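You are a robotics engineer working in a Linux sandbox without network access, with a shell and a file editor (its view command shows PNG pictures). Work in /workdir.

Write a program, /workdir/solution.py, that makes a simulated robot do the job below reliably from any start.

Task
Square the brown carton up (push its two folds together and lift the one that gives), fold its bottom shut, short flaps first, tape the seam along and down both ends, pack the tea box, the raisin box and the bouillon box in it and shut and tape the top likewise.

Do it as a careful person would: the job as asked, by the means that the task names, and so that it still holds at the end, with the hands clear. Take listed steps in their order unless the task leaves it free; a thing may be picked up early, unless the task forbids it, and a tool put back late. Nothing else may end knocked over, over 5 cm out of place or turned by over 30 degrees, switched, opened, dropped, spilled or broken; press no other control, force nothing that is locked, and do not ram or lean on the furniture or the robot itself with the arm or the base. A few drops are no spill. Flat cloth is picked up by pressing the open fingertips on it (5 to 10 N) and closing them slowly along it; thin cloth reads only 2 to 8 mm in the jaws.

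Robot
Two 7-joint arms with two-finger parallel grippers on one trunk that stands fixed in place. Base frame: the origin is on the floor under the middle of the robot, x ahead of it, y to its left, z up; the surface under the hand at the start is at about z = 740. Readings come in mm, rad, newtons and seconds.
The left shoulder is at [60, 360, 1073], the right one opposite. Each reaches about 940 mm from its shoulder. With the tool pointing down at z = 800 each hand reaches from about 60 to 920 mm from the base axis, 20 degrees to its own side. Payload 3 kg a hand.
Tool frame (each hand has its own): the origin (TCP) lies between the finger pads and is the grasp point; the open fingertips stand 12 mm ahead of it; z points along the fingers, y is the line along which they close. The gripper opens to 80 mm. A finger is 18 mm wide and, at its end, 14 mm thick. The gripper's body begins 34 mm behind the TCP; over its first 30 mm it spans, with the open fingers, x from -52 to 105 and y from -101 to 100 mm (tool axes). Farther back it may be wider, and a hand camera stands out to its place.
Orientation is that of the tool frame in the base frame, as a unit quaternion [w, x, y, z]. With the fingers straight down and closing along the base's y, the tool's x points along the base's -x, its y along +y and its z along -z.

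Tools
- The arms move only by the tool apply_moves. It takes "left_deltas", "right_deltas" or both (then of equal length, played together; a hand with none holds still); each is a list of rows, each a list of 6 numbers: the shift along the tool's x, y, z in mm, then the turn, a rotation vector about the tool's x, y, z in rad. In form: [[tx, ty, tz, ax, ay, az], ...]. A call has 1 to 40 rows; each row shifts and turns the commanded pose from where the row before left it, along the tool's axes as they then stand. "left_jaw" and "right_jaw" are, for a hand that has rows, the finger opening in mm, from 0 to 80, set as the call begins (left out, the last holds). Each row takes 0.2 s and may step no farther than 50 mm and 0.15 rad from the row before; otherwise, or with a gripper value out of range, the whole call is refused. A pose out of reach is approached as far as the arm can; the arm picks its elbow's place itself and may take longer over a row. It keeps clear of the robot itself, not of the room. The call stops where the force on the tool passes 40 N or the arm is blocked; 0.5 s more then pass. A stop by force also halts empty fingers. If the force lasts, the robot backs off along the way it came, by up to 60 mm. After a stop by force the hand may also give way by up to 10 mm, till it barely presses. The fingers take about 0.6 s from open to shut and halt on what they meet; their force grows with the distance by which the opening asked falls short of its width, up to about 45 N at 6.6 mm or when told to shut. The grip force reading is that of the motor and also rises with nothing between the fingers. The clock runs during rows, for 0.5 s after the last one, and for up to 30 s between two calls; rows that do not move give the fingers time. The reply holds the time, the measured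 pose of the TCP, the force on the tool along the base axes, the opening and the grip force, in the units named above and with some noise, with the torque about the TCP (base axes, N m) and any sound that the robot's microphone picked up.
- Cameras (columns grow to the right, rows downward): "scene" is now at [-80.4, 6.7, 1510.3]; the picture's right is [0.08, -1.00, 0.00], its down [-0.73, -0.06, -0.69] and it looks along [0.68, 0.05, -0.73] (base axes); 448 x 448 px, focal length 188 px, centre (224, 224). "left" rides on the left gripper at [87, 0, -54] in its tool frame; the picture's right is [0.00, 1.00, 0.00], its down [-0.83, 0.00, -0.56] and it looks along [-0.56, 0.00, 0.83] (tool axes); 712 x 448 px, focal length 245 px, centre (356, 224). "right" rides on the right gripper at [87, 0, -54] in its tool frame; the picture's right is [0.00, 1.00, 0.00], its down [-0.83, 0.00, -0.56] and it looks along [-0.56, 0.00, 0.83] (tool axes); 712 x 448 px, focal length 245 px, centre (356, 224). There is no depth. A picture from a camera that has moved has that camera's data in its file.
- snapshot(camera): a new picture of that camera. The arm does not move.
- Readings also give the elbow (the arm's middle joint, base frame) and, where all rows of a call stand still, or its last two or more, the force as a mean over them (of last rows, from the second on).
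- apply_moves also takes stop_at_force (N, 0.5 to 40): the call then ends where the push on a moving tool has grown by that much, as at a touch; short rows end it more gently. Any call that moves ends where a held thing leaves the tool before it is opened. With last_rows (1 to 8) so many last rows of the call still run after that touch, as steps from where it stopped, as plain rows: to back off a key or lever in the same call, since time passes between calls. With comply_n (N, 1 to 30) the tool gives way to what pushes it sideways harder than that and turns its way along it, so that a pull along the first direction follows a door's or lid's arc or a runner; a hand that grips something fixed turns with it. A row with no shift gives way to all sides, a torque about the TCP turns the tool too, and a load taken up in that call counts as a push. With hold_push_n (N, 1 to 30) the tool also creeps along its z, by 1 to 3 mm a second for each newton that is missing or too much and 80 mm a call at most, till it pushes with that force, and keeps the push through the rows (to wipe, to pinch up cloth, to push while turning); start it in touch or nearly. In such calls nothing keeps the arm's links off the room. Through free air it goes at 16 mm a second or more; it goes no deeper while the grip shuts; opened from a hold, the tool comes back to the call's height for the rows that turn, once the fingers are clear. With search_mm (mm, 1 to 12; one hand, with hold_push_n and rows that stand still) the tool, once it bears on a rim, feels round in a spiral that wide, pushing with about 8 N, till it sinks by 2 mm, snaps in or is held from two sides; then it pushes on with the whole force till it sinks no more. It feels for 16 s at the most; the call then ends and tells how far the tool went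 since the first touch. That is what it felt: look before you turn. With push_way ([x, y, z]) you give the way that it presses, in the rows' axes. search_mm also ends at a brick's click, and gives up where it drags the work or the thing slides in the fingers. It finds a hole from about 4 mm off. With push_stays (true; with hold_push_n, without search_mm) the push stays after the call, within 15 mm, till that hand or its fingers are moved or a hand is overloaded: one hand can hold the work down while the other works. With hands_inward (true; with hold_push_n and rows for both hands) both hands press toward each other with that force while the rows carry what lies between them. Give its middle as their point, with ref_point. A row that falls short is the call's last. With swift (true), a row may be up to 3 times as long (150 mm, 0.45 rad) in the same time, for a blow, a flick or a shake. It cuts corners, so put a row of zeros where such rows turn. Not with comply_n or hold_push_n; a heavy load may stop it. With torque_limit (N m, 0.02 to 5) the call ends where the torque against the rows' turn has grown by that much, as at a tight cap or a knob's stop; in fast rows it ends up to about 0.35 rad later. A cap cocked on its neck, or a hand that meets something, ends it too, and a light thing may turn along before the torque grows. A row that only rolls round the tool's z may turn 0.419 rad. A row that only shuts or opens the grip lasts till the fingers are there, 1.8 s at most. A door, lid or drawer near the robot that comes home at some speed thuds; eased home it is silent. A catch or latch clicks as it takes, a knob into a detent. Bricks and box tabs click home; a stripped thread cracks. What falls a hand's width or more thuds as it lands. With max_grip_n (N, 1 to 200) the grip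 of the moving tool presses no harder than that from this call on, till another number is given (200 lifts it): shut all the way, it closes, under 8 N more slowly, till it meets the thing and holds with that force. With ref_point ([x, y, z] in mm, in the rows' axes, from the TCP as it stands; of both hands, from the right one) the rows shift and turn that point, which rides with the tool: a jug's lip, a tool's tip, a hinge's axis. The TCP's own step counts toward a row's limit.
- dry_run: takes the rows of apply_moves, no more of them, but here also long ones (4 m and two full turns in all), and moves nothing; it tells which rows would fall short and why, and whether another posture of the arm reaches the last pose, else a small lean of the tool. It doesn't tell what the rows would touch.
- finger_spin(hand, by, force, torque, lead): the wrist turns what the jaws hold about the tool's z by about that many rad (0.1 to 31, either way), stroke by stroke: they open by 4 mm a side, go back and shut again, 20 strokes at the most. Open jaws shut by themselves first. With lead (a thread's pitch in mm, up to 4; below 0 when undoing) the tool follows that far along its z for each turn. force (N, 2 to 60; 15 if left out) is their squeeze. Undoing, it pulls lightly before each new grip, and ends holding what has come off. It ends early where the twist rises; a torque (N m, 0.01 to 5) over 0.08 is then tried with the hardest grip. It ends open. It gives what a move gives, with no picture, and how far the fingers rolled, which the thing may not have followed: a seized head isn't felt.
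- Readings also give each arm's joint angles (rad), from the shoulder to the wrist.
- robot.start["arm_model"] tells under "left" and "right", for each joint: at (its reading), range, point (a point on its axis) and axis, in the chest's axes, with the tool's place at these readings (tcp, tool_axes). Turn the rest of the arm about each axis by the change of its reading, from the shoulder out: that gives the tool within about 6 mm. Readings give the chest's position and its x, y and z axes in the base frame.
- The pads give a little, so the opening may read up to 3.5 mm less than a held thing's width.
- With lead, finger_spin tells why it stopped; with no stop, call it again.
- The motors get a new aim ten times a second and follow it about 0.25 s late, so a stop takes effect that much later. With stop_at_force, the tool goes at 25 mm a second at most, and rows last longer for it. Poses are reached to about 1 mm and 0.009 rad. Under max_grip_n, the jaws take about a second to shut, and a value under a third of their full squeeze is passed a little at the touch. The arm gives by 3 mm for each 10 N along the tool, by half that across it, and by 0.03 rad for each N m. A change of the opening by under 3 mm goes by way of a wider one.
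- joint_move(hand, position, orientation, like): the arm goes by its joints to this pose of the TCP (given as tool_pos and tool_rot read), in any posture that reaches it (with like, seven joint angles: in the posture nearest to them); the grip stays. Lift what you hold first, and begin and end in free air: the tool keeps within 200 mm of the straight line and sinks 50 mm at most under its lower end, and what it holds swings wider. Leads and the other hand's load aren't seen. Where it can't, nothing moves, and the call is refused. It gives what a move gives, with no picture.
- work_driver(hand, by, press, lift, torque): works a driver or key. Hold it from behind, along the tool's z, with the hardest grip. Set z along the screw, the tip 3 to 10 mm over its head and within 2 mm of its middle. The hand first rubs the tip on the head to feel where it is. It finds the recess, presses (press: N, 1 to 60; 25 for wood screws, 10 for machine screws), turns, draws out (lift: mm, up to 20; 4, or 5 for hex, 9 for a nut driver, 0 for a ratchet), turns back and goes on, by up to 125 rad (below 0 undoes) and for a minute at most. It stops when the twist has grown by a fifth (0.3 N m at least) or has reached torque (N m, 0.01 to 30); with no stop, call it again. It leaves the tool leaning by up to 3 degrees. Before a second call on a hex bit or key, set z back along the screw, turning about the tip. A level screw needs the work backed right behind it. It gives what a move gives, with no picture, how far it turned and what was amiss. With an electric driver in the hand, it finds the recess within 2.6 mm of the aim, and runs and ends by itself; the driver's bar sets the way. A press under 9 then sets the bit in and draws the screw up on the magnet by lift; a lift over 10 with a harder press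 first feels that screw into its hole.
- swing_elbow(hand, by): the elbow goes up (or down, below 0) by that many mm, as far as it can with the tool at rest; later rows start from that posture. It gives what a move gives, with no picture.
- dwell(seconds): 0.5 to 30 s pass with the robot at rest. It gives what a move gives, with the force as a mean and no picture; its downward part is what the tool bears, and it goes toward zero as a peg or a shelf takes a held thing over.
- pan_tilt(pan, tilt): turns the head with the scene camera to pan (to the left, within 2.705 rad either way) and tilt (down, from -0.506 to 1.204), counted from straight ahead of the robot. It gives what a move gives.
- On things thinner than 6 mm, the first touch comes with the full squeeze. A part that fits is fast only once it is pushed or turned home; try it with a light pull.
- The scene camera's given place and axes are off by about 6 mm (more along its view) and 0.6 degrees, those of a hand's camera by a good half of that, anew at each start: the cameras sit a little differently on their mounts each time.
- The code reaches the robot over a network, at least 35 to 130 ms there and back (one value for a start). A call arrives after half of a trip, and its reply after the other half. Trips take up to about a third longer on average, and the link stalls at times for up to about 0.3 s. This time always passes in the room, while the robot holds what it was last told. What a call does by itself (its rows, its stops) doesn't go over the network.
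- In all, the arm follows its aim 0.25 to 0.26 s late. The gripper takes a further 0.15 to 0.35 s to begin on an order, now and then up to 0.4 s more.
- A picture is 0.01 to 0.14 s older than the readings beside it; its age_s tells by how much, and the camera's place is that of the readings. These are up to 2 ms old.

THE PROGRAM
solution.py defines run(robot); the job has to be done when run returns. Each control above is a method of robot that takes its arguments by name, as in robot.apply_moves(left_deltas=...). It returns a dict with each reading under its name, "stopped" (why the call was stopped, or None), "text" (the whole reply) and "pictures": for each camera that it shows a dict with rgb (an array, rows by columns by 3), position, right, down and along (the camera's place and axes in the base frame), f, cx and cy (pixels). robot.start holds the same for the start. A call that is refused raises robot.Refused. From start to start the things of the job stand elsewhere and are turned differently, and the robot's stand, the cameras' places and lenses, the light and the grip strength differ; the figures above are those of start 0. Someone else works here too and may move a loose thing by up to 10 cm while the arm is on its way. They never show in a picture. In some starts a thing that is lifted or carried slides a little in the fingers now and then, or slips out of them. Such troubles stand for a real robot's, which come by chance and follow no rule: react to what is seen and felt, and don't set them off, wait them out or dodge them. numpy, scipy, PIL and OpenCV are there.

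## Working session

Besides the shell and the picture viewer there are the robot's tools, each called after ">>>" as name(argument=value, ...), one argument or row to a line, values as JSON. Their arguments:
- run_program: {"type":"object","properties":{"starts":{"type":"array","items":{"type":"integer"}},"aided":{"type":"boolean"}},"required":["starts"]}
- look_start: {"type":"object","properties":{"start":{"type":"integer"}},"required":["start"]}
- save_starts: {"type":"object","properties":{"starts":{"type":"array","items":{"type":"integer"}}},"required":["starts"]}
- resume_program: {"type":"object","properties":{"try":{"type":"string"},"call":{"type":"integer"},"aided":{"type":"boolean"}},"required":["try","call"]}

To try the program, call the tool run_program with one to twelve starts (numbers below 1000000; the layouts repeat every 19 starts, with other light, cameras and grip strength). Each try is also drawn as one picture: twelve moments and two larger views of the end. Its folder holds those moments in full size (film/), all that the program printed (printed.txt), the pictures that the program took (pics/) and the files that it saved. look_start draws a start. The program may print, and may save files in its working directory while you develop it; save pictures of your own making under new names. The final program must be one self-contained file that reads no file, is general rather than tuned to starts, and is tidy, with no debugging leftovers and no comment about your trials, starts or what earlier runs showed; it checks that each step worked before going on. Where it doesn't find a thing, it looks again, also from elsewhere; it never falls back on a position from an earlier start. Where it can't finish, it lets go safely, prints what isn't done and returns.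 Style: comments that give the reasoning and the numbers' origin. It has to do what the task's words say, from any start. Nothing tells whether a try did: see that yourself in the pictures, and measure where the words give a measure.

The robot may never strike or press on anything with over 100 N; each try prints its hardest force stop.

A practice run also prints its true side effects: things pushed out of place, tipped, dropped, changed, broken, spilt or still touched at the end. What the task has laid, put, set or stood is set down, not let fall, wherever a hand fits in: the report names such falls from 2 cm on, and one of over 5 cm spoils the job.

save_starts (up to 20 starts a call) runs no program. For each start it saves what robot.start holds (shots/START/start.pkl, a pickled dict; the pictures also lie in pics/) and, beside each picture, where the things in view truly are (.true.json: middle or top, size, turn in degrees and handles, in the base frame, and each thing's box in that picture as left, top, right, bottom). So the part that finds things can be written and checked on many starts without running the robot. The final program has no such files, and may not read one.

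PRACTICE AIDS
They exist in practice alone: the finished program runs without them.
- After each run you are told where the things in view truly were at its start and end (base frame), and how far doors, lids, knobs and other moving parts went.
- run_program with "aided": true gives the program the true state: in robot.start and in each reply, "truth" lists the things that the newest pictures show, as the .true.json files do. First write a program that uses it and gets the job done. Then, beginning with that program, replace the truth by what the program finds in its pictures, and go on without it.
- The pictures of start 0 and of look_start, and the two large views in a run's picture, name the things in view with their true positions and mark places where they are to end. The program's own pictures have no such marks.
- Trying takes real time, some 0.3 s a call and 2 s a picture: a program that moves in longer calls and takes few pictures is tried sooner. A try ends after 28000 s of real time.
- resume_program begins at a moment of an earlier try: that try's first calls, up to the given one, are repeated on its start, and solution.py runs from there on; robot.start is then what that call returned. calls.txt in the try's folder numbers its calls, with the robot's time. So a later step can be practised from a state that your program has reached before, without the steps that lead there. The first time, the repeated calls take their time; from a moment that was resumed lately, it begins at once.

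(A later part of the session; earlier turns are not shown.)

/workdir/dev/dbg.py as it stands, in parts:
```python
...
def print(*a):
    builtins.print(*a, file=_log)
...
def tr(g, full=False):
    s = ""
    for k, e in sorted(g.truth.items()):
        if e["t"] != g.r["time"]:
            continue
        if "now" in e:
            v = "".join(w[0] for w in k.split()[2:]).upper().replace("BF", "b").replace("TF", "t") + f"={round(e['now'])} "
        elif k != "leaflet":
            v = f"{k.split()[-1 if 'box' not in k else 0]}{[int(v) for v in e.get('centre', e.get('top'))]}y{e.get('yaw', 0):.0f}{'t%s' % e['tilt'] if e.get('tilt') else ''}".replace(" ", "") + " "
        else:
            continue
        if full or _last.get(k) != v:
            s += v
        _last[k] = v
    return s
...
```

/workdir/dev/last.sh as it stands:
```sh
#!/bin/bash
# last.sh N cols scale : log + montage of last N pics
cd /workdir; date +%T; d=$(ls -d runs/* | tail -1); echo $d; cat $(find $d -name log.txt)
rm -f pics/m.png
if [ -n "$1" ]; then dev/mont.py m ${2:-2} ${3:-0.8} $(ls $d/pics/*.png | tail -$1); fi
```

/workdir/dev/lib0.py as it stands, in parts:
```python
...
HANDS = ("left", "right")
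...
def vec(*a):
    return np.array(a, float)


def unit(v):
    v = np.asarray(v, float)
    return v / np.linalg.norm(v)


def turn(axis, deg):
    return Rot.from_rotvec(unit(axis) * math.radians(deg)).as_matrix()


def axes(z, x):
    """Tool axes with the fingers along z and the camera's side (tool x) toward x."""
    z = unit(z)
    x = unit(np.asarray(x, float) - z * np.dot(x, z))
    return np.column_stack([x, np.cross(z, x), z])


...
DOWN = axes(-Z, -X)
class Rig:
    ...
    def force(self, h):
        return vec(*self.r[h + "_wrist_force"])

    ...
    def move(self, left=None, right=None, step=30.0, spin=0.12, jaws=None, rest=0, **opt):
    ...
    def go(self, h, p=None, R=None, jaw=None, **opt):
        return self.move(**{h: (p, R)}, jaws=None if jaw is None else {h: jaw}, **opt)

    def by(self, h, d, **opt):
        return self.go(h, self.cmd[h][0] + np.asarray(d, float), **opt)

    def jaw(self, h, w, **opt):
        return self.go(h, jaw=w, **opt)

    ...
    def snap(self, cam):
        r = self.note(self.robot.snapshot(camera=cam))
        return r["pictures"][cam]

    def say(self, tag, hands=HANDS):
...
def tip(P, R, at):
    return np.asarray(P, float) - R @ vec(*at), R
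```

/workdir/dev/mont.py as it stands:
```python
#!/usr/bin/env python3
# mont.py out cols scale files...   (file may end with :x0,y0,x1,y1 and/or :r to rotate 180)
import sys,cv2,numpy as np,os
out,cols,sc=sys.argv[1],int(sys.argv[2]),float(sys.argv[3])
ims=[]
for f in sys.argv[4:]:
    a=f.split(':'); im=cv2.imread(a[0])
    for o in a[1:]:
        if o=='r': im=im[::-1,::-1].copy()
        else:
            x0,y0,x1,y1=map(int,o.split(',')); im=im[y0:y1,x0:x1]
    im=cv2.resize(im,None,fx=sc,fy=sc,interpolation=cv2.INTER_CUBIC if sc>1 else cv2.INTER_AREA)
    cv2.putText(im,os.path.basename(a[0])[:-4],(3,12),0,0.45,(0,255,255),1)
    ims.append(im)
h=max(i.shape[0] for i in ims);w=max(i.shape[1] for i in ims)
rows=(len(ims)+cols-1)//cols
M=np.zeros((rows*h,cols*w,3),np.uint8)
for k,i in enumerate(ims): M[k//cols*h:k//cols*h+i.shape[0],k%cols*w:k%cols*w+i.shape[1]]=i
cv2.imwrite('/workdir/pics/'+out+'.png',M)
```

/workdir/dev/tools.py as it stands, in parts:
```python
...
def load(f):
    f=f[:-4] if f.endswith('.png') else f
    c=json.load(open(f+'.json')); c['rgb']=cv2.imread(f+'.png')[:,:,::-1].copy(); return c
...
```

```bash
/workdir/dev/last.sh 4
```

```text
15:49:40
runs/011_start13
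[39] s: L(520,150,949)F(0,0,0)w0 R(703,-150,978)e(3,0,-2)F(0,0,-1)w0 | bouillon[813,333,756]y-7 carton[721,-66,742]y-90 Bb=0 Bt=0 BW=111 Fb=0 Ft=0 inside[676,-66,818]y-90 Lb=0 Lt=0 LW=69 Rb=0 Rt=0 RW=69 raisin[784,206,755]y-105 gun[754,-466,769]y10 tea[642,246,760]y-97 
[42] t: R(724,-118,899)F(1,-1,-1)w0 TOUCH | 
[46] th90: R(725,-65,908)F(0,-1,-1)w0 | inside[677,-66,818]y-90 
[ 0.1 -1.  -0.9]
[50] up: R(723,-66,947)F(0,0,0)w0 | 
[52] t: R(721,-120,900)F(0,0,0)w0 TOUCH | 
[58] th100: R(720,-38,905)F(1,0,-1)w0 | 
[ 0.8  0.5 -0.7]
[61] up: R(722,-40,944)F(-1,0,0)w0 | 
[64] t: R(722,-119,899)F(0,0,0)w0 TOUCH | carton[721,-65,742]y-90 
[71] th110: R(722,-14,900)F(0,-1,2)w0 | inside[677,-65,818]y-90 
[ 0.3 -1.1  2.5]
[74] up: R(722,-14,939)F(-1,0,0)w0 | 
[674.  15. 814.]
[81] f0: L(624,65,818)e(1,0,-3)F(0,1,0)w0 | 
[83] f20: L(625,48,820)e(2,40,-1)a14F(0,0,0)w0 | 
[-0.1  0.  -0.1]
[85] rel: L(645,90,821)e(10,37,0)a14F(0,-1,0)w0 | 
[91] f45: L(627,27,821)e(-4,39,0)a15F(1,1,0)w0 | carton[722,-66,742]y-90 BW=116 inside[677,-66,818]y-90 LW=64 RW=64 
[0.6 0.6 0.2]
[94] rel: L(633,75,823)e(8,39,2)a14F(0,0,0)w0 | 
[99] f70: L(638,10,822)e(-8,36,1)a14F(0,0,0)w0 | carton[729,-72,742]y-89 BW=123 inside[685,-73,818]y-89 LW=57 RW=57 
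[ 0.5 -0.1 -0.1]
[102] rel: L(625,56,821)e(3,40,0)a14F(0,0,0)w0 | 
[106] f90: L(652,2,823)e(-10,32,2)a14F(0,-1,0)w0 | carton[742,-78,742]y-91 BW=125 inside[698,-78,818]y-91 LW=55 RW=55 
[ 0.  -0.8 -0.4]
[109] rel: L(625,39,822)e(-1,40,1)a14F(0,0,0)w0 | 
[113] f105: L(665,-1,822)e(-8,28,1)a14F(-1,0,0)w0 | carton[755,-83,742]y-92 BW=126 inside[710,-81,818]y-92 LW=54 RW=54 
[-0.6 -0.1  0.3]
[116] rel: L(628,27,822)e(-4,39,1)a14F(0,0,0)w0 | 
[120] f120: L(676,1,822)e(-9,26,1)a14F(0,0,0)w0 | carton[764,-85,742]y-94 inside[719,-82,818]y-94 
[ 0.3 -0.1 -0.2]
[122] rel: L(634,15,822)e(-6,36,1)a14F(-1,1,0)w0 | 
[143] w: L(634,15,822)e(-6,36,1)a14F(0,0,0)w0 | 
```

```bash
cd /workdir/dev && cat >> dbg.py <<'E'
_note = Rig.note
def note(self, r):
    ex = [l for l in r.get("text", "").split("\n") if l and l != "taken" and not any(l.startswith(k) for k in ("time:", "left_", "right_", "chest", "head pan", "left joints allow", "right joints allow")) and "as much as was asked" not in l]
    if ex and r is not self.robot.start:
        print("    >>", " / ".join(ex)[:330])
    return _note(self, r)
Rig.note = note
E
cat > e6.py <<'E'

def run(robot):
    g = Rig(robot)
    g.move(left=([520,150,950],DOWN),right=([700,-150,980],axes([0,.4,-1],-Y)),jaws={'left':0,'right':50}); g.snap('scene'); g.snap('left'); g.say('s')
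    T=lambda n: g.truth['brown carton'+n]
    for th in (90,100,110,90,90):
        c=vec(*T('')['centre']); th0=T(' left wall')['now']
        top=lambda a: c+[0,-40-150*math.cos(math.radians(a)),150*math.sin(math.radians(a))+5+14]
        g.go('right',top(th0)+[0,0,8]); g.by('right',[0,0,-15],stop_at_force=2,step=2)
        d=g.cmd['right'][0]-top(th0)-[0,0,4]
        g.move(right=[(top(a)+d,None) for a in np.linspace(th0,th,6)],step=5,rest=3); g.say(f'th{th}','right')
        g.by('right',[0,0,25],step=5,rest=5); g.say('up','right')
    g.by('right',[0,0,-26],step=5,rest=2); g.say('hold','right')
    h='left'
    pv=vec(*T(' left bottom flap')['pivot']); print(pv)
    def at(a,r=45,off=0):
        t=math.radians(a); d=vec(-math.cos(t),-math.sin(t),0); n=vec(math.sin(t),-math.cos(t),0)
        yaw=np.interp(a,[0,70,120],[-60,-20,-20])
        R=turn(Z,yaw)@axes([1,0,-1],-X)
        return tip(pv+d*r-n*(8+off),R,(0,0,12))
    g.move(left=[(at(0,off=40)[0]+[0,0,100],at(0)[1]),at(0,off=40)]); g.snap('left'); g.say('f0',h); print(g.r['left_joint angles'])
    a0=0
    for a in (20,45,70,90,105,120):
        g.move(left=[at(b) for b in np.linspace(a0,a,5)],step=6,rest=4); g.say(f'f{a}',h); print(g.force(h))
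        g.move(left=[at(b) for b in np.linspace(a,a-60,4)],step=10,rest=3); g.say('rel',h)
        a0=a-60
    g.note(robot.dwell(seconds=20)); g.say('w',h)
    g.snap('left')
E
cat lib0.py dbg.py e6.py > ../solution.py
```

```text
(no output)
```

>>> resume_program(
  try="010_start13",
  call=19,
  aided=true,
)

```text
start 13: the program ran to its end; ended at 159 s after 40 calls; force stops 0; side effects: none; picture: runs/012_start13/film.png
truly, at the start (base frame, mm): brown carton middle [720.0, -45.0, 742.0], turned -90.0 degrees; tea box middle [642.0, 246.0, 760.0], turned -97.0 degrees; brown carton inside top [675.0, -45.0, 818.0], turned -90.0 degrees; raisin box middle [784.0, 206.0, 755.0], turned -105.0 degrees; bouillon box middle [813.0, 333.0, 756.0], turned -7.0 degrees; brown carton back bottom flap middle [631.0, -195.0, 751.0], turned to 0.0 degrees (shut 90.0, open 0.0); brown carton back wall middle [720.0, -195.0, 751.0], turned to 178.0 degrees (shut 90.0, open 0.0); brown carton front bottom flap middle [631.0, -45.0, 742.0], turned to 0.0 degrees (shut 90.0, open 0.0); brown carton left bottom flap middle [635.0, -15.0, 748.0], turned to 0.0 degrees (shut 90.0, open 0.0); brown carton left wall middle [720.0, -15.0, 748.0], turned to 2.0 degrees (shut 90.0, open 0.0); brown carton back top flap middle [809.0, -195.0, 751.0], turned to 0.0 degrees (shut 90.0, open 0.0); brown carton front top flap middle [809.0, -45.0, 742.0], turned to 0.0 degrees (shut 90.0, open 0.0); brown carton left top flap middle [805.0, -15.0, 748.0], turned to 0.0 degrees (shut 90.0, open 0.0); red tape gun middle [754.0, -466.0, 769.0], turned 10.0 degrees
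truly, at the end (base frame, mm): brown carton middle [766.0, -49.0, 742.0], turned -85.0 degrees; tea box middle [642.0, 246.0, 760.0], turned -97.0 degrees; brown carton inside top [722.0, -52.0, 818.0], turned -85.0 degrees; raisin box middle [784.0, 206.0, 755.0], turned -105.0 degrees; bouillon box middle [813.0, 333.0, 756.0], turned -7.0 degrees; brown carton left bottom flap middle [677.0, -3.0, 798.0], turned to 1.1 degrees (shut 90.0, open 0.0); brown carton front bottom flap middle [678.0, -56.0, 742.0], turned to 0.2 degrees (shut 90.0, open 0.0); brown carton back bottom flap middle [687.0, -161.0, 852.0], turned to 0.3 degrees (shut 90.0, open 0.0); brown carton back wall middle [775.0, -154.0, 852.0], turned to 134.8 degrees (shut 90.0, open 0.0); brown carton left wall middle [762.0, 5.0, 798.0], turned to 45.2 degrees (shut 90.0, open 0.0); brown carton back top flap middle [864.0, -146.0, 852.0], turned to 0.0 degrees (shut 90.0, open 0.0); brown carton left top flap middle [846.0, 12.0, 798.0], turned to 0.0 degrees (shut 90.0, open 0.0); brown carton right bottom flap middle [695.0, -214.0, 795.0], turned to -0.0 degrees (shut 90.0, open 0.0); brown carton right wall middle [780.0, -207.0, 796.0], turned to 45.2 degrees (shut 90.0, open 0.0); brown carton front top flap middle [855.0, -41.0, 742.0], turned to 0.2 degrees (shut 90.0, open 0.0); brown carton right top flap middle [865.0, -200.0, 795.0], turned to -0.0 degrees (shut 90.0, open 0.0)
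truly, parts that move: brown carton back bottom flap turns from 90 (shut) to 0 (open) degrees: 0 at the start, 0 to 0.3 on the way, 0.3 at the end; brown carton back wall turns from 90 (shut) to 0 (open) degrees: 178 at the start, 90.8 to 178 on the way, 134.8 at the end; brown carton front bottom flap turns from 90 (shut) to 0 (open) degrees: 0 at the start, 0 to 0.2 on the way, 0.2 at the end; brown carton left bottom flap turns from 90 (shut) to 0 (open) degrees: 0 at the start, 0 to 1.1 on the way, 1.1 at the end; brown carton left wall turns from 90 (shut) to 0 (open) degrees: 2 at the start, 2 to 89.2 on the way, 45.2 at the end; brown carton back top flap turns from 90 (shut) to 0 (open) degrees: 0 at the start, 0 to 0 on the way, 0 at the end; brown carton front top flap turns from 90 (shut) to 0 (open) degrees: 0 at the start, 0 to 0.2 on the way, 0.2 at the end; brown carton left top flap turns from 90 (shut) to 0 (open) degrees: 0 at the start, 0 to 0 on the way, 0 at the end
```

```bash
/workdir/dev/last.sh 4
```

```text
15:51:53
runs/012_start13
    >> stops so far: 1, the hardest at 40 N
[39] s: L(521,150,948)F(0,0,0)w0 R(703,-150,979)e(3,0,-1)F(0,0,0)w50 | bouillon[813,333,756]y-7 carton[721,-66,742]y-90 Bb=0 Bt=0 BW=111 Fb=0 Ft=0 Lb=0 Lt=0 LW=69 Rb=0 Rt=0 RW=69 raisin[784,206,755]y-105 gun[754,-466,769]y10 tea[642,246,760]y-97 
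    >> stops so far: 1, the hardest at 40 N
    >> stops so far: 1, the hardest at 40 N
    >> stops so far: 1, the hardest at 40 N
[46] th90: R(725,-106,912)e(1,0,4)F(-2,1,8)w50 | carton[721,-64,742]y-90 BW=91 LW=89 RW=89 
    >> stops so far: 1, the hardest at 40 N
[49] up: R(723,-106,932)F(0,0,0)w50 | BW=111 LW=69 RW=69 
    >> stops so far: 1, the hardest at 40 N
    >> stops so far: 1, the hardest at 40 N
    >> stops so far: 1, the hardest at 40 N
[57] th100: R(720,-76,906)F(0,1,0)w50 | carton[721,-53,742]y-89 
    >> stops so far: 1, the hardest at 40 N
[60] up: R(720,-77,930)F(0,0,0)w50 | 
    >> stops so far: 1, the hardest at 40 N
    >> stops so far: 1, the hardest at 40 N
    >> stops so far: 1, the hardest at 40 N
[69] th110: R(722,-42,900)F(0,0,2)w50 | carton[723,-33,742]y-89 BW=113 LW=67 RW=67 
    >> stops so far: 1, the hardest at 40 N
[72] up: R(722,-41,924)F(1,0,0)w50 | 
    >> stops so far: 1, the hardest at 40 N
    >> stops so far: 1, the hardest at 40 N
    >> stops so far: 1, the hardest at 40 N
[79] th90: R(723,-72,908)F(0,0,0)w50 | carton[722,-25,742]y-88 BW=116 inside[678,-26,818]y-88 LW=64 RW=64 
    >> stops so far: 1, the hardest at 40 N
[82] up: R(722,-71,934)F(1,0,0)w50 | 
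    >> stops so far: 1, the hardest at 40 N
    >> stops so far: 1, the hardest at 40 N
    >> stops so far: 1, the hardest at 40 N
[90] th90: R(722,-65,908)F(1,0,0)w50 | carton[723,-19,742]y-88 BW=117 inside[678,-21,818]y-88 LW=63 RW=63 
    >> stops so far: 1, the hardest at 40 N
[92] up: R(723,-65,932)F(0,1,-1)w50 | 
    >> stops so far: 1, the hardest at 40 N
[94] hold: R(722,-64,906)F(0,0,0)w50 | 
[673.  51. 811.]
    >> stops so far: 1, the hardest at 40 N
[98] f0: L(626,108,818)e(3,1,-2)F(0,-1,0)w0 | 
[-0.583, 0.972, 0.981, 2.238, 0.311, -0.236, -1.421]
    >> stops so far: 1, the hardest at 40 N
[102] f20: L(624,48,818)F(0,-1,0)w0 | carton[722,-24,742]y-86 BW=125 LW=55 RW=55 
[ 0.5 -0.6 -0.3]
    >> stops so far: 1, the hardest at 40 N
[105] rel: L(641,92,818)F(1,0,0)w0 | 
    >> stops so far: 1, the hardest at 40 N
[109] f45: L(631,29,818)F(0,0,0)w0 | carton[726,-32,742]y-84 BW=130 Lb=1 LW=50 RW=50 
[-0.4 -0.5 -0.5]
    >> stops so far: 1, the hardest at 40 N
[111] rel: L(629,77,819)F(0,0,-1)w0 | 
    >> stops so far: 1, the hardest at 40 N
[115] f70: L(643,15,819)F(0,1,0)w0 | carton[732,-40,742]y-83 BW=133 LW=47 RW=47 
[ 0.5  0.7 -0.1]
    >> stops so far: 1, the hardest at 40 N
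[118] rel: L(623,58,818)F(-1,1,-1)w0 | 
    >> stops so far: 1, the hardest at 40 N
[122] f90: L(658,9,819)F(-1,0,1)w0 | carton[742,-45,742]y-82 BW=134 LW=46 RW=46 
[-0.8  0.1  0.6]
    >> stops so far: 1, the hardest at 40 N
[125] rel: L(624,41,820)F(0,0,0)w0 | 
    >> stops so far: 1, the hardest at 40 N
[129] f105: L(671,8,819)F(1,0,0)w0 | carton[755,-47,742]y-83 
[ 0.8  0.1 -0.1]
    >> stops so far: 1, the hardest at 40 N
[131] rel: L(629,30,819)F(0,0,0)w0 | 
    >> stops so far: 1, the hardest at 40 N
[135] f120: L(682,11,818)F(1,0,1)w0 | carton[766,-49,742]y-85 BW=135 LW=45 RW=45 
[ 0.6 -0.2  0.6]
    >> stops so far: 1, the hardest at 40 N
[138] rel: L(636,19,818)F(0,-1,0)w0 | 
    >> stops so far: 1, the hardest at 40 N
[159] w: L(636,19,818)F(1,0,0)w0 | 
```

```bash
cd /workdir/dev && sed -i 's/("time:", "left_"/("stops so far", "time:", "left_"/' dbg.py && sed -i 's/        if "now" in e:/        if k.endswith(("back wall", "right wall")) and g.truth.get("brown carton left wall", {}).get("t") == e["t"]:\n            continue\n        if "now" in e:/' dbg.py && python3 - <<'E'
s=open('e6.py').read()
a=s.index("    for th in (90,100"); b=s.index("    h='left'")
s=s[:a]+'''    for th,wait in ((90,20),(112,0),(112,25),(90,-1)):
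        c=vec(*T('')['centre']); th0=T(' left wall')['now']
        top=lambda a: c+[0,-20-150*math.cos(math.radians(a)),150*math.sin(math.radians(a))+5+14]
        g.move(right=[(top(th0)+[0,0,8],None)]+[(top(a)-4*Z,None) for a in np.linspace(th0,th,8)],step=5,rest=3); g.say(f'th{th}','right')
        if wait<0: break
        if wait:
            for i in range(2):
                g.note(robot.dwell(seconds=wait/2)); print(g.force('right'))
        g.by('right',[0,0,25],step=5,rest=5); g.say('up','right')
'''+s[b:]
s=s.replace("for a in (20,45,70,90,105,120):","for a in (20,45,70,90,90.1,105,120):").replace("; print(g.force(h))\n","; g.note(robot.dwell(seconds=25 if a==90.1 else 1)); print(g.force(h))\n").replace("a-60","max(a-90,-20)")
open('e6.py','w').write(s)
E
cat lib0.py dbg.py e6.py > ../solution.py
```

```text
(no output)
```

>>> resume_program(
  try="010_start13",
  call=19,
  aided=true,
)

```text
start 13: the program ran to its end; ended at 250 s after 42 calls; force stops 0; side effects: none; picture: runs/013_start13/film.png
truly, at the start (base frame, mm): brown carton middle [720.0, -45.0, 742.0], turned -90.0 degrees; tea box middle [642.0, 246.0, 760.0], turned -97.0 degrees; brown carton inside top [675.0, -45.0, 818.0], turned -90.0 degrees; raisin box middle [784.0, 206.0, 755.0], turned -105.0 degrees; bouillon box middle [813.0, 333.0, 756.0], turned -7.0 degrees; brown carton back bottom flap middle [631.0, -195.0, 751.0], turned to 0.0 degrees (shut 90.0, open 0.0); brown carton back wall middle [720.0, -195.0, 751.0], turned to 178.0 degrees (shut 90.0, open 0.0); brown carton front bottom flap middle [631.0, -45.0, 742.0], turned to 0.0 degrees (shut 90.0, open 0.0); brown carton left bottom flap middle [635.0, -15.0, 748.0], turned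 to 0.0 degrees (shut 90.0, open 0.0); brown carton left wall middle [720.0, -15.0, 748.0], turned to 2.0 degrees (shut 90.0, open 0.0); brown carton back top flap middle [809.0, -195.0, 751.0], turned to 0.0 degrees (shut 90.0, open 0.0); brown carton front top flap middle [809.0, -45.0, 742.0], turned to 0.0 degrees (shut 90.0, open 0.0); brown carton left top flap middle [805.0, -15.0, 748.0], turned to 0.0 degrees (shut 90.0, open 0.0); red tape gun middle [754.0, -466.0, 769.0], turned 10.0 degrees
truly, at the end (base frame, mm): brown carton middle [752.0, -61.0, 742.0], turned -81.0 degrees; tea box middle [642.0, 246.0, 760.0], turned -97.0 degrees; brown carton inside top [708.0, -68.0, 818.0], turned -81.0 degrees; raisin box middle [784.0, 206.0, 755.0], turned -105.0 degrees; bouillon box middle [813.0, 333.0, 756.0], turned -7.0 degrees; brown carton left bottom flap middle [660.0, -24.0, 796.0], turned to 1.6 degrees (shut 90.0, open 0.0); brown carton left wall middle [744.0, -10.0, 797.0], turned to 43.6 degrees (shut 90.0, open 0.0); brown carton front bottom flap middle [665.0, -75.0, 742.0], turned to 0.2 degrees (shut 90.0, open 0.0); brown carton back wall middle [770.0, -168.0, 849.0], turned to 136.4 degrees (shut 90.0, open 0.0); brown carton back bottom flap middle [682.0, -182.0, 849.0], turned to 0.0 degrees (shut 90.0, open 0.0); brown carton left top flap middle [828.0, 4.0, 797.0], turned to 0.0 degrees (shut 90.0, open 0.0); brown carton back top flap middle [857.0, -154.0, 849.0], turned to 0.0 degrees (shut 90.0, open 0.0); brown carton front top flap middle [840.0, -47.0, 742.0], turned to 0.1 degrees (shut 90.0, open 0.0); brown carton right wall middle [778.0, -220.0, 794.0], turned to 43.6 degrees (shut 90.0, open 0.0); brown carton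 right bottom flap middle [694.0, -233.0, 794.0], turned to -0.0 degrees (shut 90.0, open 0.0); leaflet middle [1079.0, -120.0, 873.0], turned -90.0 degrees
truly, parts that move: brown carton back bottom flap turns from 90 (shut) to 0 (open) degrees: 0 at the start, 0 to 0 on the way, 0 at the end; brown carton back wall turns from 90 (shut) to 0 (open) degrees: 178 at the start, 110.7 to 178 on the way, 136.4 at the end; brown carton front bottom flap turns from 90 (shut) to 0 (open) degrees: 0 at the start, 0 to 0.2 on the way, 0.2 at the end; brown carton left bottom flap turns from 90 (shut) to 0 (open) degrees: 0 at the start, 0 to 1.6 on the way, 1.6 at the end; brown carton left wall turns from 90 (shut) to 0 (open) degrees: 2 at the start, 2 to 69.3 on the way, 43.6 at the end; brown carton back top flap turns from 90 (shut) to 0 (open) degrees: 0 at the start, 0 to 0 on the way, 0 at the end; brown carton front top flap turns from 90 (shut) to 0 (open) degrees: 0 at the start, 0 to 0.1 on the way, 0.1 at the end; brown carton left top flap turns from 90 (shut) to 0 (open) degrees: 0 at the start, 0 to 0 on the way, 0 at the end
```

```bash
/workdir/dev/last.sh 2
```

```text
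15:54:49
runs/013_start13
[39] s: L(521,150,948)F(0,0,0)w0 R(703,-150,979)e(3,0,-1)F(0,0,0)w50 | bouillon[813,333,756]y-7 carton[721,-66,742]y-90 Bb=0 Bt=0 Fb=0 Ft=0 Lb=0 Lt=0 LW=69 Rb=0 Rt=0 raisin[784,206,755]y-105 gun[754,-466,769]y10 tea[642,246,760]y-97 
[47] th90: R(724,-86,904)e(2,0,-3)F(0,0,0)w50 | carton[720,-52,742]y-89 LW=65 
[-0.1  0.2  1. ]
[ 0.1 -1.  -0.9]
[70] up: R(724,-86,930)e(3,0,-2)F(-1,0,0)w50 | 
[81] th112: R(722,-15,893)e(2,1,-3)F(0,0,-1)w50 | carton[719,-41,742]y-88 LW=60 
[84] up: R(723,-14,919)e(3,2,-2)F(1,0,-1)w50 | 
[97] th112: R(723,-3,895)e(4,2,-1)F(0,1,1)w50 | carton[718,-32,742]y-87 LW=56 
[-0.3 -0.2 -0.2]
[ 0.5 -0.3  0.4]
[126] up: R(722,-3,919)e(3,2,-2)F(1,1,0)w50 | 
[138] th90: R(723,-53,906)e(5,-1,0)F(0,0,1)w50 | carton[716,-24,742]y-87 inside[672,-26,818]y-87 LW=53 
[666.  35. 805.]
[141] f0: L(621,90,811)e(4,0,-3)F(0,1,1)w0 | 
[-0.525, 0.974, 0.927, 2.234, 0.161, -0.257, -1.257]
[145] f20: L(617,33,813)F(0,0,0)w0 | carton[717,-30,742]y-84 Lb=1 LW=50 
[ 0.3  0.2 -0.2]
[149] rel: L(623,64,812)F(0,1,1)w0 | 
[153] f45: L(624,13,812)e(3,-1,-2)F(1,0,0)w0 | carton[722,-40,742]y-82 Lb=2 LW=44 
[ 0.4 -0.2 -0.7]
[157] rel: L(624,64,813)F(0,0,0)w0 | 
[162] f70: L(637,-2,812)F(0,0,1)w0 | carton[730,-49,742]y-80 LW=42 
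[0.  0.  0.7]
[167] rel: L(625,65,812)F(0,-1,-1)w0 | LW=44 
[172] f90: L(651,-8,813)F(0,1,0)w0 | carton[738,-56,742]y-80 LW=42 
[1.  0.5 0.7]
[176] rel: L(618,49,812)F(0,0,-1)w0 | LW=44 
[181] f90.1: L(653,-8,812)e(3,0,-1)F(0,1,0)w0 | carton[739,-58,742]y-80 LW=43 
[-1.1  0.9 -0.3]
[210] rel: L(619,49,813)F(-1,0,0)w0 | LW=44 
[215] f105: L(665,-8,812)F(0,0,0)w0 | carton[742,-60,742]y-80 LW=43 
[-0.6 -0.5 -0.2]
[220] rel: L(618,36,813)e(3,-2,-1)F(0,0,0)w0 | LW=44 
[224] f120: L(677,-6,812)e(3,-1,-1)F(-1,0,0)w0 | carton[752,-61,742]y-81 LW=43 
[-0.1  0.3  0.1]
[229] rel: L(618,23,811)e(1,-2,-2)F(0,0,0)w0 | LW=44 
[250] w: L(618,23,812)e(1,-2,-2)F(0,0,0)w0 | 
```

```bash
cd /workdir/dev && python3 - <<'E'
s=open('e6.py').read()
a=s.index("    for th,wait"); b=s.index("    h='left'")
s=s[:a]+'''    RL=lambda t: turn(X,-t)@axes(-Z,Y); E=(-9,0,12)
    c=vec(*T('')['centre'])
    g.move(left=[tip(c+[0,140,150],RL(24),E),tip(c+[0,125,12],RL(24),E),tip(c+[0,103,9],RL(24),E)],jaws={'left':60},step=20)
    for th,wait in ((90,30),(90,-1)):
        c=vec(*T('')['centre']); th0=T(' left wall')['now']
        top=lambda a: c+[0,-60-150*math.cos(math.radians(a)),150*math.sin(math.radians(a))+5+14]
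        g.go('right',top(th0)+[0,0,8]); g.go('right',top(th0)-4*Z,step=4,rest=2); g.say('pr')
        g.move(right=[(top(a)-4*Z,None) for a in np.linspace(th0,th,8)],step=5,rest=3); g.say(f'th{th}')
        if wait<0: break
        g.note(robot.dwell(seconds=wait))
        g.by('right',[0,0,25],step=5,rest=5); g.say('up','right')
    g.by('left',[-30,60,120])
'''+s[b:]
s=s.replace("for a in (20,45,70,90,90.1,105,120):","for a in (20,45,70,90,90.1,105,120):")
open('e6.py','w').write(s)
E
cat lib0.py dbg.py e6.py > ../solution.py
```

```text
(no output)
```

>>> resume_program(
  try="010_start13",
  call=19,
  aided=true,
)

```text
start 13: the program ran to its end; ended at 205 s after 38 calls; force stops 0; side effects: carton back is still touched; picture: runs/014_start13/film.png
truly, at the start (base frame, mm): brown carton middle [720.0, -45.0, 742.0], turned -90.0 degrees; tea box middle [642.0, 246.0, 760.0], turned -97.0 degrees; brown carton inside top [675.0, -45.0, 818.0], turned -90.0 degrees; raisin box middle [784.0, 206.0, 755.0], turned -105.0 degrees; bouillon box middle [813.0, 333.0, 756.0], turned -7.0 degrees; brown carton back bottom flap middle [631.0, -195.0, 751.0], turned to 0.0 degrees (shut 90.0, open 0.0); brown carton back wall middle [720.0, -195.0, 751.0], turned to 178.0 degrees (shut 90.0, open 0.0); brown carton front bottom flap middle [631.0, -45.0, 742.0], turned to 0.0 degrees (shut 90.0, open 0.0); brown carton left bottom flap middle [635.0, -15.0, 748.0], turned to 0.0 degrees (shut 90.0, open 0.0); brown carton left wall middle [720.0, -15.0, 748.0], turned to 2.0 degrees (shut 90.0, open 0.0); brown carton back top flap middle [809.0, -195.0, 751.0], turned to 0.0 degrees (shut 90.0, open 0.0); brown carton front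 top flap middle [809.0, -45.0, 742.0], turned to 0.0 degrees (shut 90.0, open 0.0); brown carton left top flap middle [805.0, -15.0, 748.0], turned to 0.0 degrees (shut 90.0, open 0.0); red tape gun middle [754.0, -466.0, 769.0], turned 10.0 degrees
truly, at the end (base frame, mm): brown carton middle [777.0, -189.0, 742.0], turned -99.0 degrees; tea box middle [642.0, 246.0, 760.0], turned -97.0 degrees; brown carton inside top [733.0, -182.0, 818.0], turned -99.0 degrees; brown carton back bottom flap middle [696.0, -133.0, 888.0], turned to 1.5 degrees (shut 90.0, open 0.0); brown carton back wall middle [783.0, -147.0, 889.0], turned to 73.5 degrees (shut 90.0, open 0.0); brown carton left bottom flap middle [713.0, -48.0, 815.0], turned to -1.4 degrees (shut 90.0, open 0.0); brown carton left wall middle [797.0, -63.0, 815.0], turned to 106.5 degrees (shut 90.0, open 0.0); brown carton back top flap middle [871.0, -161.0, 889.0], turned to 0.0 degrees (shut 90.0, open 0.0); brown carton right bottom flap middle [679.0, -260.0, 816.0], turned to 0.0 degrees (shut 90.0, open 0.0); brown carton front bottom flap middle [689.0, -175.0, 742.0], turned to 0.5 degrees (shut 90.0, open 0.0); brown carton right wall middle [763.0, -274.0, 816.0], turned to 106.5 degrees (shut 90.0, open 0.0); brown carton left top flap middle [881.0, -76.0, 815.0], turned to -0.0 degrees (shut 90.0, open 0.0); brown carton right top flap middle [847.0, -287.0, 816.0], turned to 0.0 degrees (shut 90.0, open 0.0); brown carton front top flap middle [864.0, -204.0, 742.0], turned to 0.1 degrees (shut 90.0, open 0.0); leaflet middle [1079.0, -120.0, 873.0], turned -90.0 degrees; red tape gun middle [754.0, -466.0, 769.0], turned 10.0 degrees
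truly, parts that move: brown carton back bottom flap turns from 90 (shut) to 0 (open) degrees: 0 at the start, -0.2 to 5.3 on the way, 1.5 at the end; brown carton back wall turns from 90 (shut) to 0 (open) degrees: 178 at the start, 73 to 178 on the way, 73.5 at the end; brown carton front bottom flap turns from 90 (shut) to 0 (open) degrees: 0 at the start, 0 to 0.5 on the way, 0.5 at the end; brown carton left bottom flap turns from 90 (shut) to 0 (open) degrees: 0 at the start, -1.9 to 7.9 on the way, -1.4 at the end; brown carton left wall turns from 90 (shut) to 0 (open) degrees: 2 at the start, 2 to 107 on the way, 106.5 at the end; brown carton back top flap turns from 90 (shut) to 0 (open) degrees: 0 at the start, 0 to 0 on the way, 0 at the end; brown carton front top flap turns from 90 (shut) to 0 (open) degrees: 0 at the start, 0 to 0.1 on the way, 0.1 at the end; brown carton left top flap turns from 90 (shut) to 0 (open) degrees: 0 at the start, 0 to 0 on the way, -0 at the end
```

```bash
/workdir/dev/last.sh 2
```

```text
15:59:38
runs/014_start13
[39] s: L(521,150,949)F(0,0,0)w0 R(704,-150,979)e(4,0,-1)F(0,0,0)w50 | bouillon[813,333,756]y-7 carton[721,-66,742]y-90 Bb=0 Bt=0 Fb=0 Ft=0 Lb=0 Lt=0 LW=69 Rb=0 Rt=0 raisin[784,206,755]y-105 gun[754,-466,769]y10 tea[642,246,760]y-97 
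[47] pr: L(724,49,757)F(0,0,1)w60 R(725,-190,899)e(4,-2,4)F(0,-2,4)w50 | carton[721,-70,742]y-90 LW=66 
[51] th90: L(724,52,758)e(3,1,0)F(0,6,2)w60 R(724,-132,909)e(3,-2,2)F(-2,-6,8)w50 | carton[721,-71,742]y-90 LW=80 
[84] up: R(724,-129,930)e(3,1,-2)F(1,0,0)w50 | carton[722,-73,742]y-90 LW=69 
[87] pr: L(724,50,757)e(3,-1,-1)F(0,1,0)w60 R(726,-188,900)e(4,-2,3)F(-2,-3,10)w50 | carton[723,-70,742]y-90 LW=68 
[91] th90: L(724,51,756)e(3,1,-2)F(0,4,-1)w60 R(725,-132,909)e(3,1,2)F(0,-2,5)w50 | carton[722,-101,742]y-90 inside[678,-101,818]y-90 LW=101 
[675.  21. 817.]
[96] f0: L(629,76,824)e(3,-1,-1)F(0,0,0)w60 | inside[677,-101,818]y-90 
[-0.478, 0.941, 0.929, 2.199, 0.23, -0.232, -1.272]
[100] f20: L(627,20,823)e(3,0,-2)F(0,1,-2)w60 | carton[735,-132,742]y-87 Lb=8 LW=106 
[-1.8  1.7 -1.2]
[104] rel: L(633,50,825)F(0,1,1)w60 | Lb=1 
[108] f45: L(631,-1,824)F(0,1,-2)w60 | carton[752,-154,742]y-85 Lb=7 LW=107 
[-1.3  0.3 -1.2]
[112] rel: L(634,51,823)e(3,0,-3)F(0,0,0)w60 | carton[753,-154,742]y-85 Lb=1 
[117] f70: L(646,-15,824)F(-2,1,-2)w60 | carton[770,-172,742]y-90 Lb=8 LW=105 
[-1.5  1.4 -2.2]
[122] rel: L(634,51,823)e(2,0,-2)F(0,0,0)w60 | carton[770,-172,742]y-89 Lb=1 LW=106 
[126] f90: L(659,-21,825)F(-2,4,3)w60 | carton[773,-175,742]y-90 Bb=2 Lb=-1 LW=104 
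[-2.1  3.4  2.6]
[131] rel: L(627,36,824)F(0,0,0)w60 | carton[774,-174,742]y-90 Lb=-2 LW=105 
[136] f90.1: L(660,-21,826)F(-4,2,0)w60 | carton[773,-175,742]y-90 Bb=1 LW=104 
[-2.7  2.9  1.8]
[165] rel: L(627,36,823)e(2,0,-3)F(-1,0,0)w60 | Bb=2 LW=105 
[170] f105: L(672,-20,826)F(-3,4,3)w60 | carton[778,-182,742]y-93 Bb=1 
[-3.4  2.9  2.8]
[174] rel: L(626,23,824)e(2,-1,-2)F(0,-1,0)w60 | carton[779,-181,742]y-92 Bb=2 Lb=-1 LW=106 
[179] f120: L(685,-20,826)F(-1,2,2)w60 | carton[777,-189,742]y-99 Bb=5 
[-1.4  0.7  1.3]
[184] rel: L(628,11,824)F(0,0,0)w60 | Bb=2 
[205] w: L(628,10,824)F(0,0,1)w60 | 
```

```bash
cd /workdir/dev && cat > kin.py <<'E'
import pickle,math,numpy as np
from lib0 import *
M=pickle.load(open('/workdir/shots/0/start.pkl','rb'))['arm_model']
CH=vec(0,0,1073)
def rod(a,t):
    K=np.array([[0,-a[2],a[1]],[a[2],0,-a[0]],[-a[1],a[0],0]]); return np.eye(3)+math.sin(t)*K+(1-math.cos(t))*K@K
class Kin:
    def __init__(s,h):
        m=M[h]; s.h=h; s.at=np.array(m['at']); s.rng=np.array(m['range']); s.pt=np.array(m['point'])+CH; s.ax=np.array([unit(a) for a in m['axis']])
        s.tcp=np.array(m['tcp'])+CH; s.R0=np.array(m['tool_axes']).T
    def fk(s,q):
        R=np.eye(3); t=np.zeros(3); P=[];A=[]
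        for i in range(7):
            P.append(R@s.pt[i]+t); A.append(R@s.ax[i])
            Ri=rod(s.ax[i],q[i]-s.at[i]); t=t+R@(s.pt[i]-Ri@s.pt[i]); R=R@Ri
        return R@s.tcp+t,R@s.R0,np.array(P),np.array(A)
    def margin(s,q): return np.minimum(q-s.rng[:,0],s.rng[:,1]-q)
    def ik(s,p,R,q,n=60,null=0.0):
        q=np.array(q,float)
        for it in range(n):
            t,Rc,P,A=s.fk(q)
            e=np.r_[(p-t)/300,Rot.from_matrix(R@Rc.T).as_rotvec()]
            if np.linalg.norm(e)<1e-3 and (it>3 or not null): break
            J=np.vstack([np.cross(A,t-P).T/300,A.T])
            Jp=J.T@np.linalg.inv(J@J.T+1e-3*np.eye(6))
            d=Jp@e
            lo=np.maximum(0,0.5-(q-s.rng[:,0])); hi=np.maximum(0,0.5-(s.rng[:,1]-q))
            if it<n-10: d+=(np.eye(7)-Jp@J)@(lo-hi)*(null or 0.1)
            q=np.clip(q+d*min(1,0.3/np.abs(d).max()),s.rng[:,0],s.rng[:,1])
        return q,np.linalg.norm(e)
    def all(s,p,R,n=25,seed=0):
        rg=np.random.default_rng(seed); out=[]
        for i in range(n):
            q0=rg.uniform([-1,-.3,-1.5,1,-2.5,0,-3],[1,1.3,1.5,2.5,2.5,2,1.5])
            q,e=s.ik(np.asarray(p,float),R,q0)
            if e<5e-3: out.append((s.margin(q).min(),q,s.fk(q)[2][3]))
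        return sorted(out,key=lambda o:-min(o[0],0.5)-o[2][2]/1000)
    def track(s,poses,q,null=0.3):
        """follow a path; returns list of (q,err)"""
        out=[]; p0,R0=s.fk(q)[:2]
        for p1,R1 in poses:
            p1=np.asarray(p1,float); rv=Rot.from_matrix(R0.T@R1).as_rotvec(); n=max(1,int(np.linalg.norm(p1-p0)/30),int(np.linalg.norm(rv)/0.12)); worst=0; mm=9
            for k in range(1,n+1):
                q,e=s.ik(p0+(p1-p0)*k/n,R0@Rot.from_rotvec(rv*k/n).as_matrix(),q,n=20,null=null); worst=max(worst,e); mm=min(mm,s.margin(q).min())
            out.append((q,worst,mm)); p0,R0=p1,R1
        return out
K={h:Kin(h) for h in HANDS}
def show(h,p,R,k=3):
    a=K[h].all(p,R)
    if not a: print('  unreachable')
    for m,q,el in a[:k]: print('  m%.2f'%m,q.round(2).tolist(),'elbow',el.round())
def trk(h,poses,q):
    for q,e,m in K[h].track(poses,q): print('  e%.3f m%.2f'%(e,m),q.round(2).tolist(),'elbow',K[h].fk(q)[2][3].round())
    return q
E
cat > /tmp/t.py <<'E'
import sys; sys.path.insert(0,'/workdir/dev')
from kin import *
print('back flap pinch, right hand')
for x in (560,620,700):
  for cam in (-Y,Y):
    print(x,cam); show('right',[x,-100,890],axes(X,cam),2)
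print('tape seam along x')
q0=K['right'].at
def gunpose(roller,lam):
    R=turn(Y,-lam)@axes(Y,Z)
    return tip(roller,R,(-187,-33,0))
for yc in (-50,-150):
  for top in (845,920):
    print(yc,top)
    trk('right',[([710,-640,769],turn(Z,10)@DOWN),([650,-500,1000],turn(Z,10)@DOWN),gunpose([850,yc,top+100],45),gunpose([850,yc,top-50],0),gunpose([750,yc,top+12],0),gunpose([620,yc,top+12],45),gunpose([610,yc,top-70],55),gunpose([610,yc,top-70],100)],q0)
E
python3 /tmp/t.py
```

```text
back flap pinch, right hand
560 [-0. -1. -0.]
  m0.42 [0.65, 0.42, 0.04, 2.46, -2.44, 1.39, 1.39] elbow [ 221. -233. 1327.]
  m0.41 [1.58, 0.65, -0.83, 2.41, -2.25, 1.06, 1.67] elbow [ 119. -124. 1291.]
560 [0. 1. 0.]
  m0.53 [1.22, 0.49, -0.5, 2.44, -2.33, 1.22, -1.6] elbow [ 169. -174. 1318.]
  m0.49 [1.0, 0.44, -0.28, 2.45, -2.37, 1.3, -1.66] elbow [ 192. -198. 1324.]
620 [-0. -1. -0.]
  m0.38 [0.73, 0.5, -0.12, 2.3, -2.49, 1.26, 1.41] elbow [ 234. -218. 1311.]
  m0.37 [1.47, 0.75, -0.84, 2.25, -2.31, 0.96, 1.7] elbow [ 147. -111. 1266.]
620 [0. 1. 0.]
  m0.46 [1.13, 0.58, -0.51, 2.28, -2.4, 1.13, -1.6] elbow [ 196. -167. 1299.]
  m0.44 [1.01, 0.54, -0.39, 2.29, -2.43, 1.18, -1.64] elbow [ 209. -184. 1304.]
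700 [-0. -1. -0.]
  m0.36 [0.84, 0.66, -0.35, 2.04, -2.5, 1.07, 1.47] elbow [ 250. -189. 1276.]
  m0.35 [1.31, 0.89, -0.84, 2.0, -2.36, 0.83, 1.73] elbow [ 192. -105. 1228.]
700 [0. 1. 0.]
  m0.41 [1.01, 0.71, -0.51, 2.03, -2.45, 1.01, -1.6] elbow [ 233. -162. 1267.]
  m0.40 [0.98, 0.7, -0.49, 2.03, -2.46, 1.01, -1.61] elbow [ 236. -166. 1268.]
tape seam along x
-50 845
  e0.000 m0.82 [-0.35, 0.91, -0.07, 1.49, 0.08, 0.74, -0.63] elbow [ 340. -468. 1203.]
  e0.000 m0.91 [-0.17, 0.24, -0.07, 1.94, 0.02, 0.96, -0.42] elbow [ 213. -392. 1360.]
  e0.000 m1.09 [-0.11, 0.64, 0.38, 1.53, 1.49, 1.29, 0.21] elbow [ 312. -358. 1281.]
  e0.111 m0.29 [-0.03, 1.43, 0.64, 0.51, 0.96, 1.28, 1.29] elbow [ 383. -319. 1051.]
  e0.000 m0.40 [-0.3, 0.96, 0.73, 1.32, 1.16, 1.12, 1.04] elbow [ 357. -394. 1204.]
  e0.000 m0.66 [-0.79, 0.4, 1.09, 2.37, 1.61, 1.14, -0.26] elbow [ 223. -421. 1349.]
  e0.000 m0.64 [-0.66, 0.66, 0.92, 2.4, 1.56, 1.04, -0.69] elbow [ 285. -451. 1292.]
  e0.000 m0.64 [-0.53, 1.01, 0.71, 2.33, 1.5, 0.98, -1.77] elbow [ 347. -465. 1187.]
-50 920
  e0.000 m0.82 [-0.35, 0.91, -0.07, 1.49, 0.08, 0.74, -0.63] elbow [ 340. -468. 1203.]
  e0.000 m0.91 [-0.17, 0.24, -0.07, 1.94, 0.02, 0.96, -0.42] elbow [ 213. -392. 1360.]
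  e0.000 m1.17 [-0.09, 0.54, 0.35, 1.5, 1.5, 1.3, 0.33] elbow [ 292. -353. 1303.]
  e0.083 m0.10 [0.08, 1.49, 0.59, 0.21, 0.97, 1.36, 1.49] elbow [ 376. -290. 1030.]
  e4.775 m0.00 [2.12, 1.73, 1.11, 0.1, 1.68, 2.1, 2.08] elbow [-162. -137.  988.]
  e5.747 m0.00 [2.86, 0.58, 1.98, 0.1, 2.12, 1.51, 2.08] elbow [-102. -392. 1355.]
  e4.730 m0.00 [2.86, 1.0, 2.39, 0.1, 2.41, 2.13, 2.08] elbow [-180. -350. 1294.]
  e4.979 m0.00 [2.86, 1.24, 2.57, 0.1, 2.61, 2.6, 2.08] elbow [-218. -326. 1240.]
-150 845
  e0.000 m0.82 [-0.35, 0.91, -0.07, 1.49, 0.08, 0.74, -0.63] elbow [ 340. -468. 1203.]
  e0.000 m0.91 [-0.17, 0.24, -0.07, 1.94, 0.02, 0.96, -0.42] elbow [ 213. -392. 1360.]
  e0.000 m1.13 [-0.23, 0.6, 0.31, 1.58, 1.44, 1.46, 0.21] elbow [ 302. -391. 1290.]
  e0.075 m0.39 [-0.11, 1.34, 0.37, 0.62, 1.21, 1.46, 1.23] elbow [ 387. -368. 1072.]
  e0.000 m0.52 [-0.28, 0.84, 0.42, 1.36, 1.32, 1.39, 1.01] elbow [ 344. -406. 1228.]
  e0.000 m0.61 [-0.51, 0.19, 0.53, 2.42, 1.53, 1.48, -0.23] elbow [ 194. -387. 1370.]
  e0.000 m0.58 [-0.48, 0.44, 0.49, 2.45, 1.48, 1.39, -0.65] elbow [ 254. -419. 1329.]
  e0.000 m0.58 [-0.45, 0.82, 0.4, 2.39, 1.4, 1.28, -1.72] elbow [ 329. -454. 1233.]
-150 920
  e0.000 m0.82 [-0.35, 0.91, -0.07, 1.49, 0.08, 0.74, -0.63] elbow [ 340. -468. 1203.]
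  e0.000 m0.91 [-0.17, 0.24, -0.07, 1.94, 0.02, 0.96, -0.42] elbow [ 213. -392. 1360.]
  e0.000 m1.19 [-0.21, 0.51, 0.28, 1.54, 1.47, 1.48, 0.33] elbow [ 282. -384. 1311.]
  e0.058 m0.50 [-0.17, 1.23, 0.51, 0.69, 1.1, 1.41, 1.3] elbow [ 384. -375. 1112.]
  e0.000 m0.61 [-0.38, 0.77, 0.59, 1.36, 1.24, 1.34, 1.12] elbow [ 327. -419. 1251.]
  e0.000 m0.60 [-0.73, -0.01, 0.73, 2.44, 1.58, 1.57, -0.07] elbow [ 139. -357. 1390.]
  e0.000 m0.52 [-0.71, 0.22, 0.72, 2.52, 1.51, 1.44, -0.5] elbow [ 193. -402. 1368.]
  e0.000 m0.49 [-0.64, 0.62, 0.61, 2.53, 1.41, 1.25, -1.61] elbow [ 278. -465. 1292.]
```

```bash
cd /workdir/dev && cat > e7.py <<'E'

def run(robot):
    g = Rig(robot)
    G=g.truth['red tape gun']; RG=turn(Z,G['yaw']); c=vec(*G['centre'])
    RL=turn(X,-24)@axes(-Z,Y)
    grip=c+RG@vec(-45,-17.5,0)
    g.move(left=([650,-150,800],RL),right=(grip+[0,0,80],RG@DOWN),jaws={'left':80,'right':50})
    g.move(left=([650,-150,772],RL),right=(grip,RG@DOWN),step=15,rest=2); g.say('at')
    g.by('left',[0,0,-12],step=3); g.jaw('right',0); g.say('grip'); g.snap('right')
    g.by('right',[0,0,60],step=15,rest=3); g.say('lift','right'); print(g.r['right_moment'],g.force('right'),g.r['right_finger_force'])
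    def gp(x,z,lam): return tip([x,-290,z],turn(Y,-lam)@axes(Y,Z),(-187,-33,0))
    g.move(right=[([620,-450,1000],RG@DOWN),gp(750,850,40),gp(750,775,40)],rest=3); g.snap('right'); g.snap('left'); g.say('above','right')
    def m(tag): g.note(robot.dwell(seconds=0.8)); g.say(tag,'right'); print('     ',g.force('right'),g.r['right_moment'],g.force('left'))
    m('free')
    g.move(right=gp(750,750,40),stop_at_force=4,step=2); m('touch')
    z=(g.cmd['right'][0]+g.cmd['right'][1]@vec(-187,-33,0))[2]; print('roller z',z)
    g.move(right=gp(750,z-4,40),step=2); m('press')
    g.move(right=gp(720,z-4,40),step=6); m('roll30')
    g.move(right=gp(680,z-4,40),step=6); m('roll70'); g.snap('left')
    g.move(right=gp(650,z+15,40),step=6); m('air'); g.snap('left')
    g.move(right=gp(620,z+15,40),step=6,stop_at_force=3); m('air2')
    g.move(right=gp(610,z-4,40),step=6); m('down'); g.snap('left')
    g.move(right=gp(590,z-4,40),step=6); m('roll')
    g.move(right=gp(560,z+40,40),step=6); m('air'); g.snap('left')
    for lam in (0,-30,-50,-70):
        g.move(right=gp(560,z+40+max(0,-lam-40),lam),step=20); m(f'lam{lam}')
    g.snap('left'); g.snap('right'); g.snap('scene')
E
cat lib0.py dbg.py e7.py > ../solution.py
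```

```text
(no output)
```

>>> run_program(
  starts=[2],
  aided=true,
)

```text
start 2: the program ran to its end; ended at 57 s after 43 calls; force stops 0; side effects: carton left is still touched; carton left top is still touched; tape gun is still touched; picture: runs/015_start2/film.png
truly, at the start (base frame, mm): brown carton middle [651.0, -151.0, 742.0], turned -89.0 degrees; tea box middle [619.0, 147.0, 760.0], turned -176.0 degrees; brown carton inside top [606.0, -152.0, 818.0], turned -89.0 degrees; raisin box middle [745.0, 49.0, 755.0], turned 168.0 degrees; bouillon box middle [765.0, 165.0, 756.0], turned -156.0 degrees; brown carton back bottom flap middle [566.0, -303.0, 751.0], turned to 0.0 degrees (shut 90.0, open 0.0); brown carton back wall middle [655.0, -301.0, 751.0], turned to 178.0 degrees (shut 90.0, open 0.0); brown carton back top flap middle [744.0, -298.0, 751.0], turned to 0.0 degrees (shut 90.0, open 0.0); brown carton front bottom flap middle [562.0, -153.0, 742.0], turned to 0.0 degrees (shut 90.0, open 0.0); brown carton left bottom flap middle [565.0, -123.0, 748.0], turned to 0.0 degrees (shut 90.0, open 0.0); brown carton left wall middle [650.0, -121.0, 748.0], turned to 2.0 degrees (shut 90.0, open 0.0); red tape gun middle [768.0, -516.0, 769.0], turned 24.0 degrees; brown carton front top flap middle [740.0, -149.0, 742.0], turned to 0.0 degrees (shut 90.0, open 0.0); brown carton left top flap middle [735.0, -119.0, 748.0], turned to 0.0 degrees (shut 90.0, open 0.0)
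truly, at the end (base frame, mm): tea box middle [619.0, 147.0, 760.0], turned -176.0 degrees; brown carton inside top [609.0, -152.0, 818.0], turned -89.0 degrees; raisin box middle [745.0, 49.0, 755.0], turned 168.0 degrees; bouillon box middle [765.0, 165.0, 756.0], turned -156.0 degrees; brown carton left wall middle [653.0, -122.0, 748.0], turned to 2.0 degrees (shut 90.0, open 0.0); red tape gun middle [710.0, -289.0, 835.0], turned 180.0 degrees; brown carton left bottom flap middle [568.0, -123.0, 748.0], turned to 0.0 degrees (shut 90.0, open 0.0); brown carton front bottom flap middle [565.0, -153.0, 742.0], turned to 0.1 degrees (shut 90.0, open 0.0); brown carton left top flap middle [738.0, -121.0, 748.0], turned to 0.0 degrees (shut 90.0, open 0.0); brown carton front top flap middle [742.0, -151.0, 742.0], turned to 0.1 degrees (shut 90.0, open 0.0); brown carton back top flap middle [744.0, -301.0, 751.0], turned to 0.4 degrees (shut 90.0, open 0.0); brown carton back wall middle [655.0, -302.0, 751.0], turned to 178.0 degrees (shut 90.0, open 0.0); brown carton back bottom flap middle [566.0, -303.0, 751.0], turned to 0.4 degrees (shut 90.0, open 0.0); leaflet middle [1084.0, -219.0, 873.0], turned -97.0 degrees
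truly, parts that move: brown carton back bottom flap turns from 90 (shut) to 0 (open) degrees: 0 at the start, 0 to 0.4 on the way, 0.4 at the end; brown carton back wall turns from 90 (shut) to 0 (open) degrees: 178 at the start, 178 to 178 on the way, 178 at the end; brown carton back top flap turns from 90 (shut) to 0 (open) degrees: 0 at the start, 0 to 0.5 on the way, 0.4 at the end; brown carton front bottom flap turns from 90 (shut) to 0 (open) degrees: 0 at the start, 0 to 0.1 on the way, 0.1 at the end; brown carton left bottom flap turns from 90 (shut) to 0 (open) degrees: 0 at the start, 0 to 0 on the way, 0 at the end; brown carton left wall turns from 90 (shut) to 0 (open) degrees: 2 at the start, 2 to 2 on the way, 2 at the end; brown carton front top flap turns from 90 (shut) to 0 (open) degrees: 0 at the start, 0 to 0.1 on the way, 0.1 at the end; brown carton left top flap turns from 90 (shut) to 0 (open) degrees: 0 at the start, 0 to 0 on the way, 0 at the end
```

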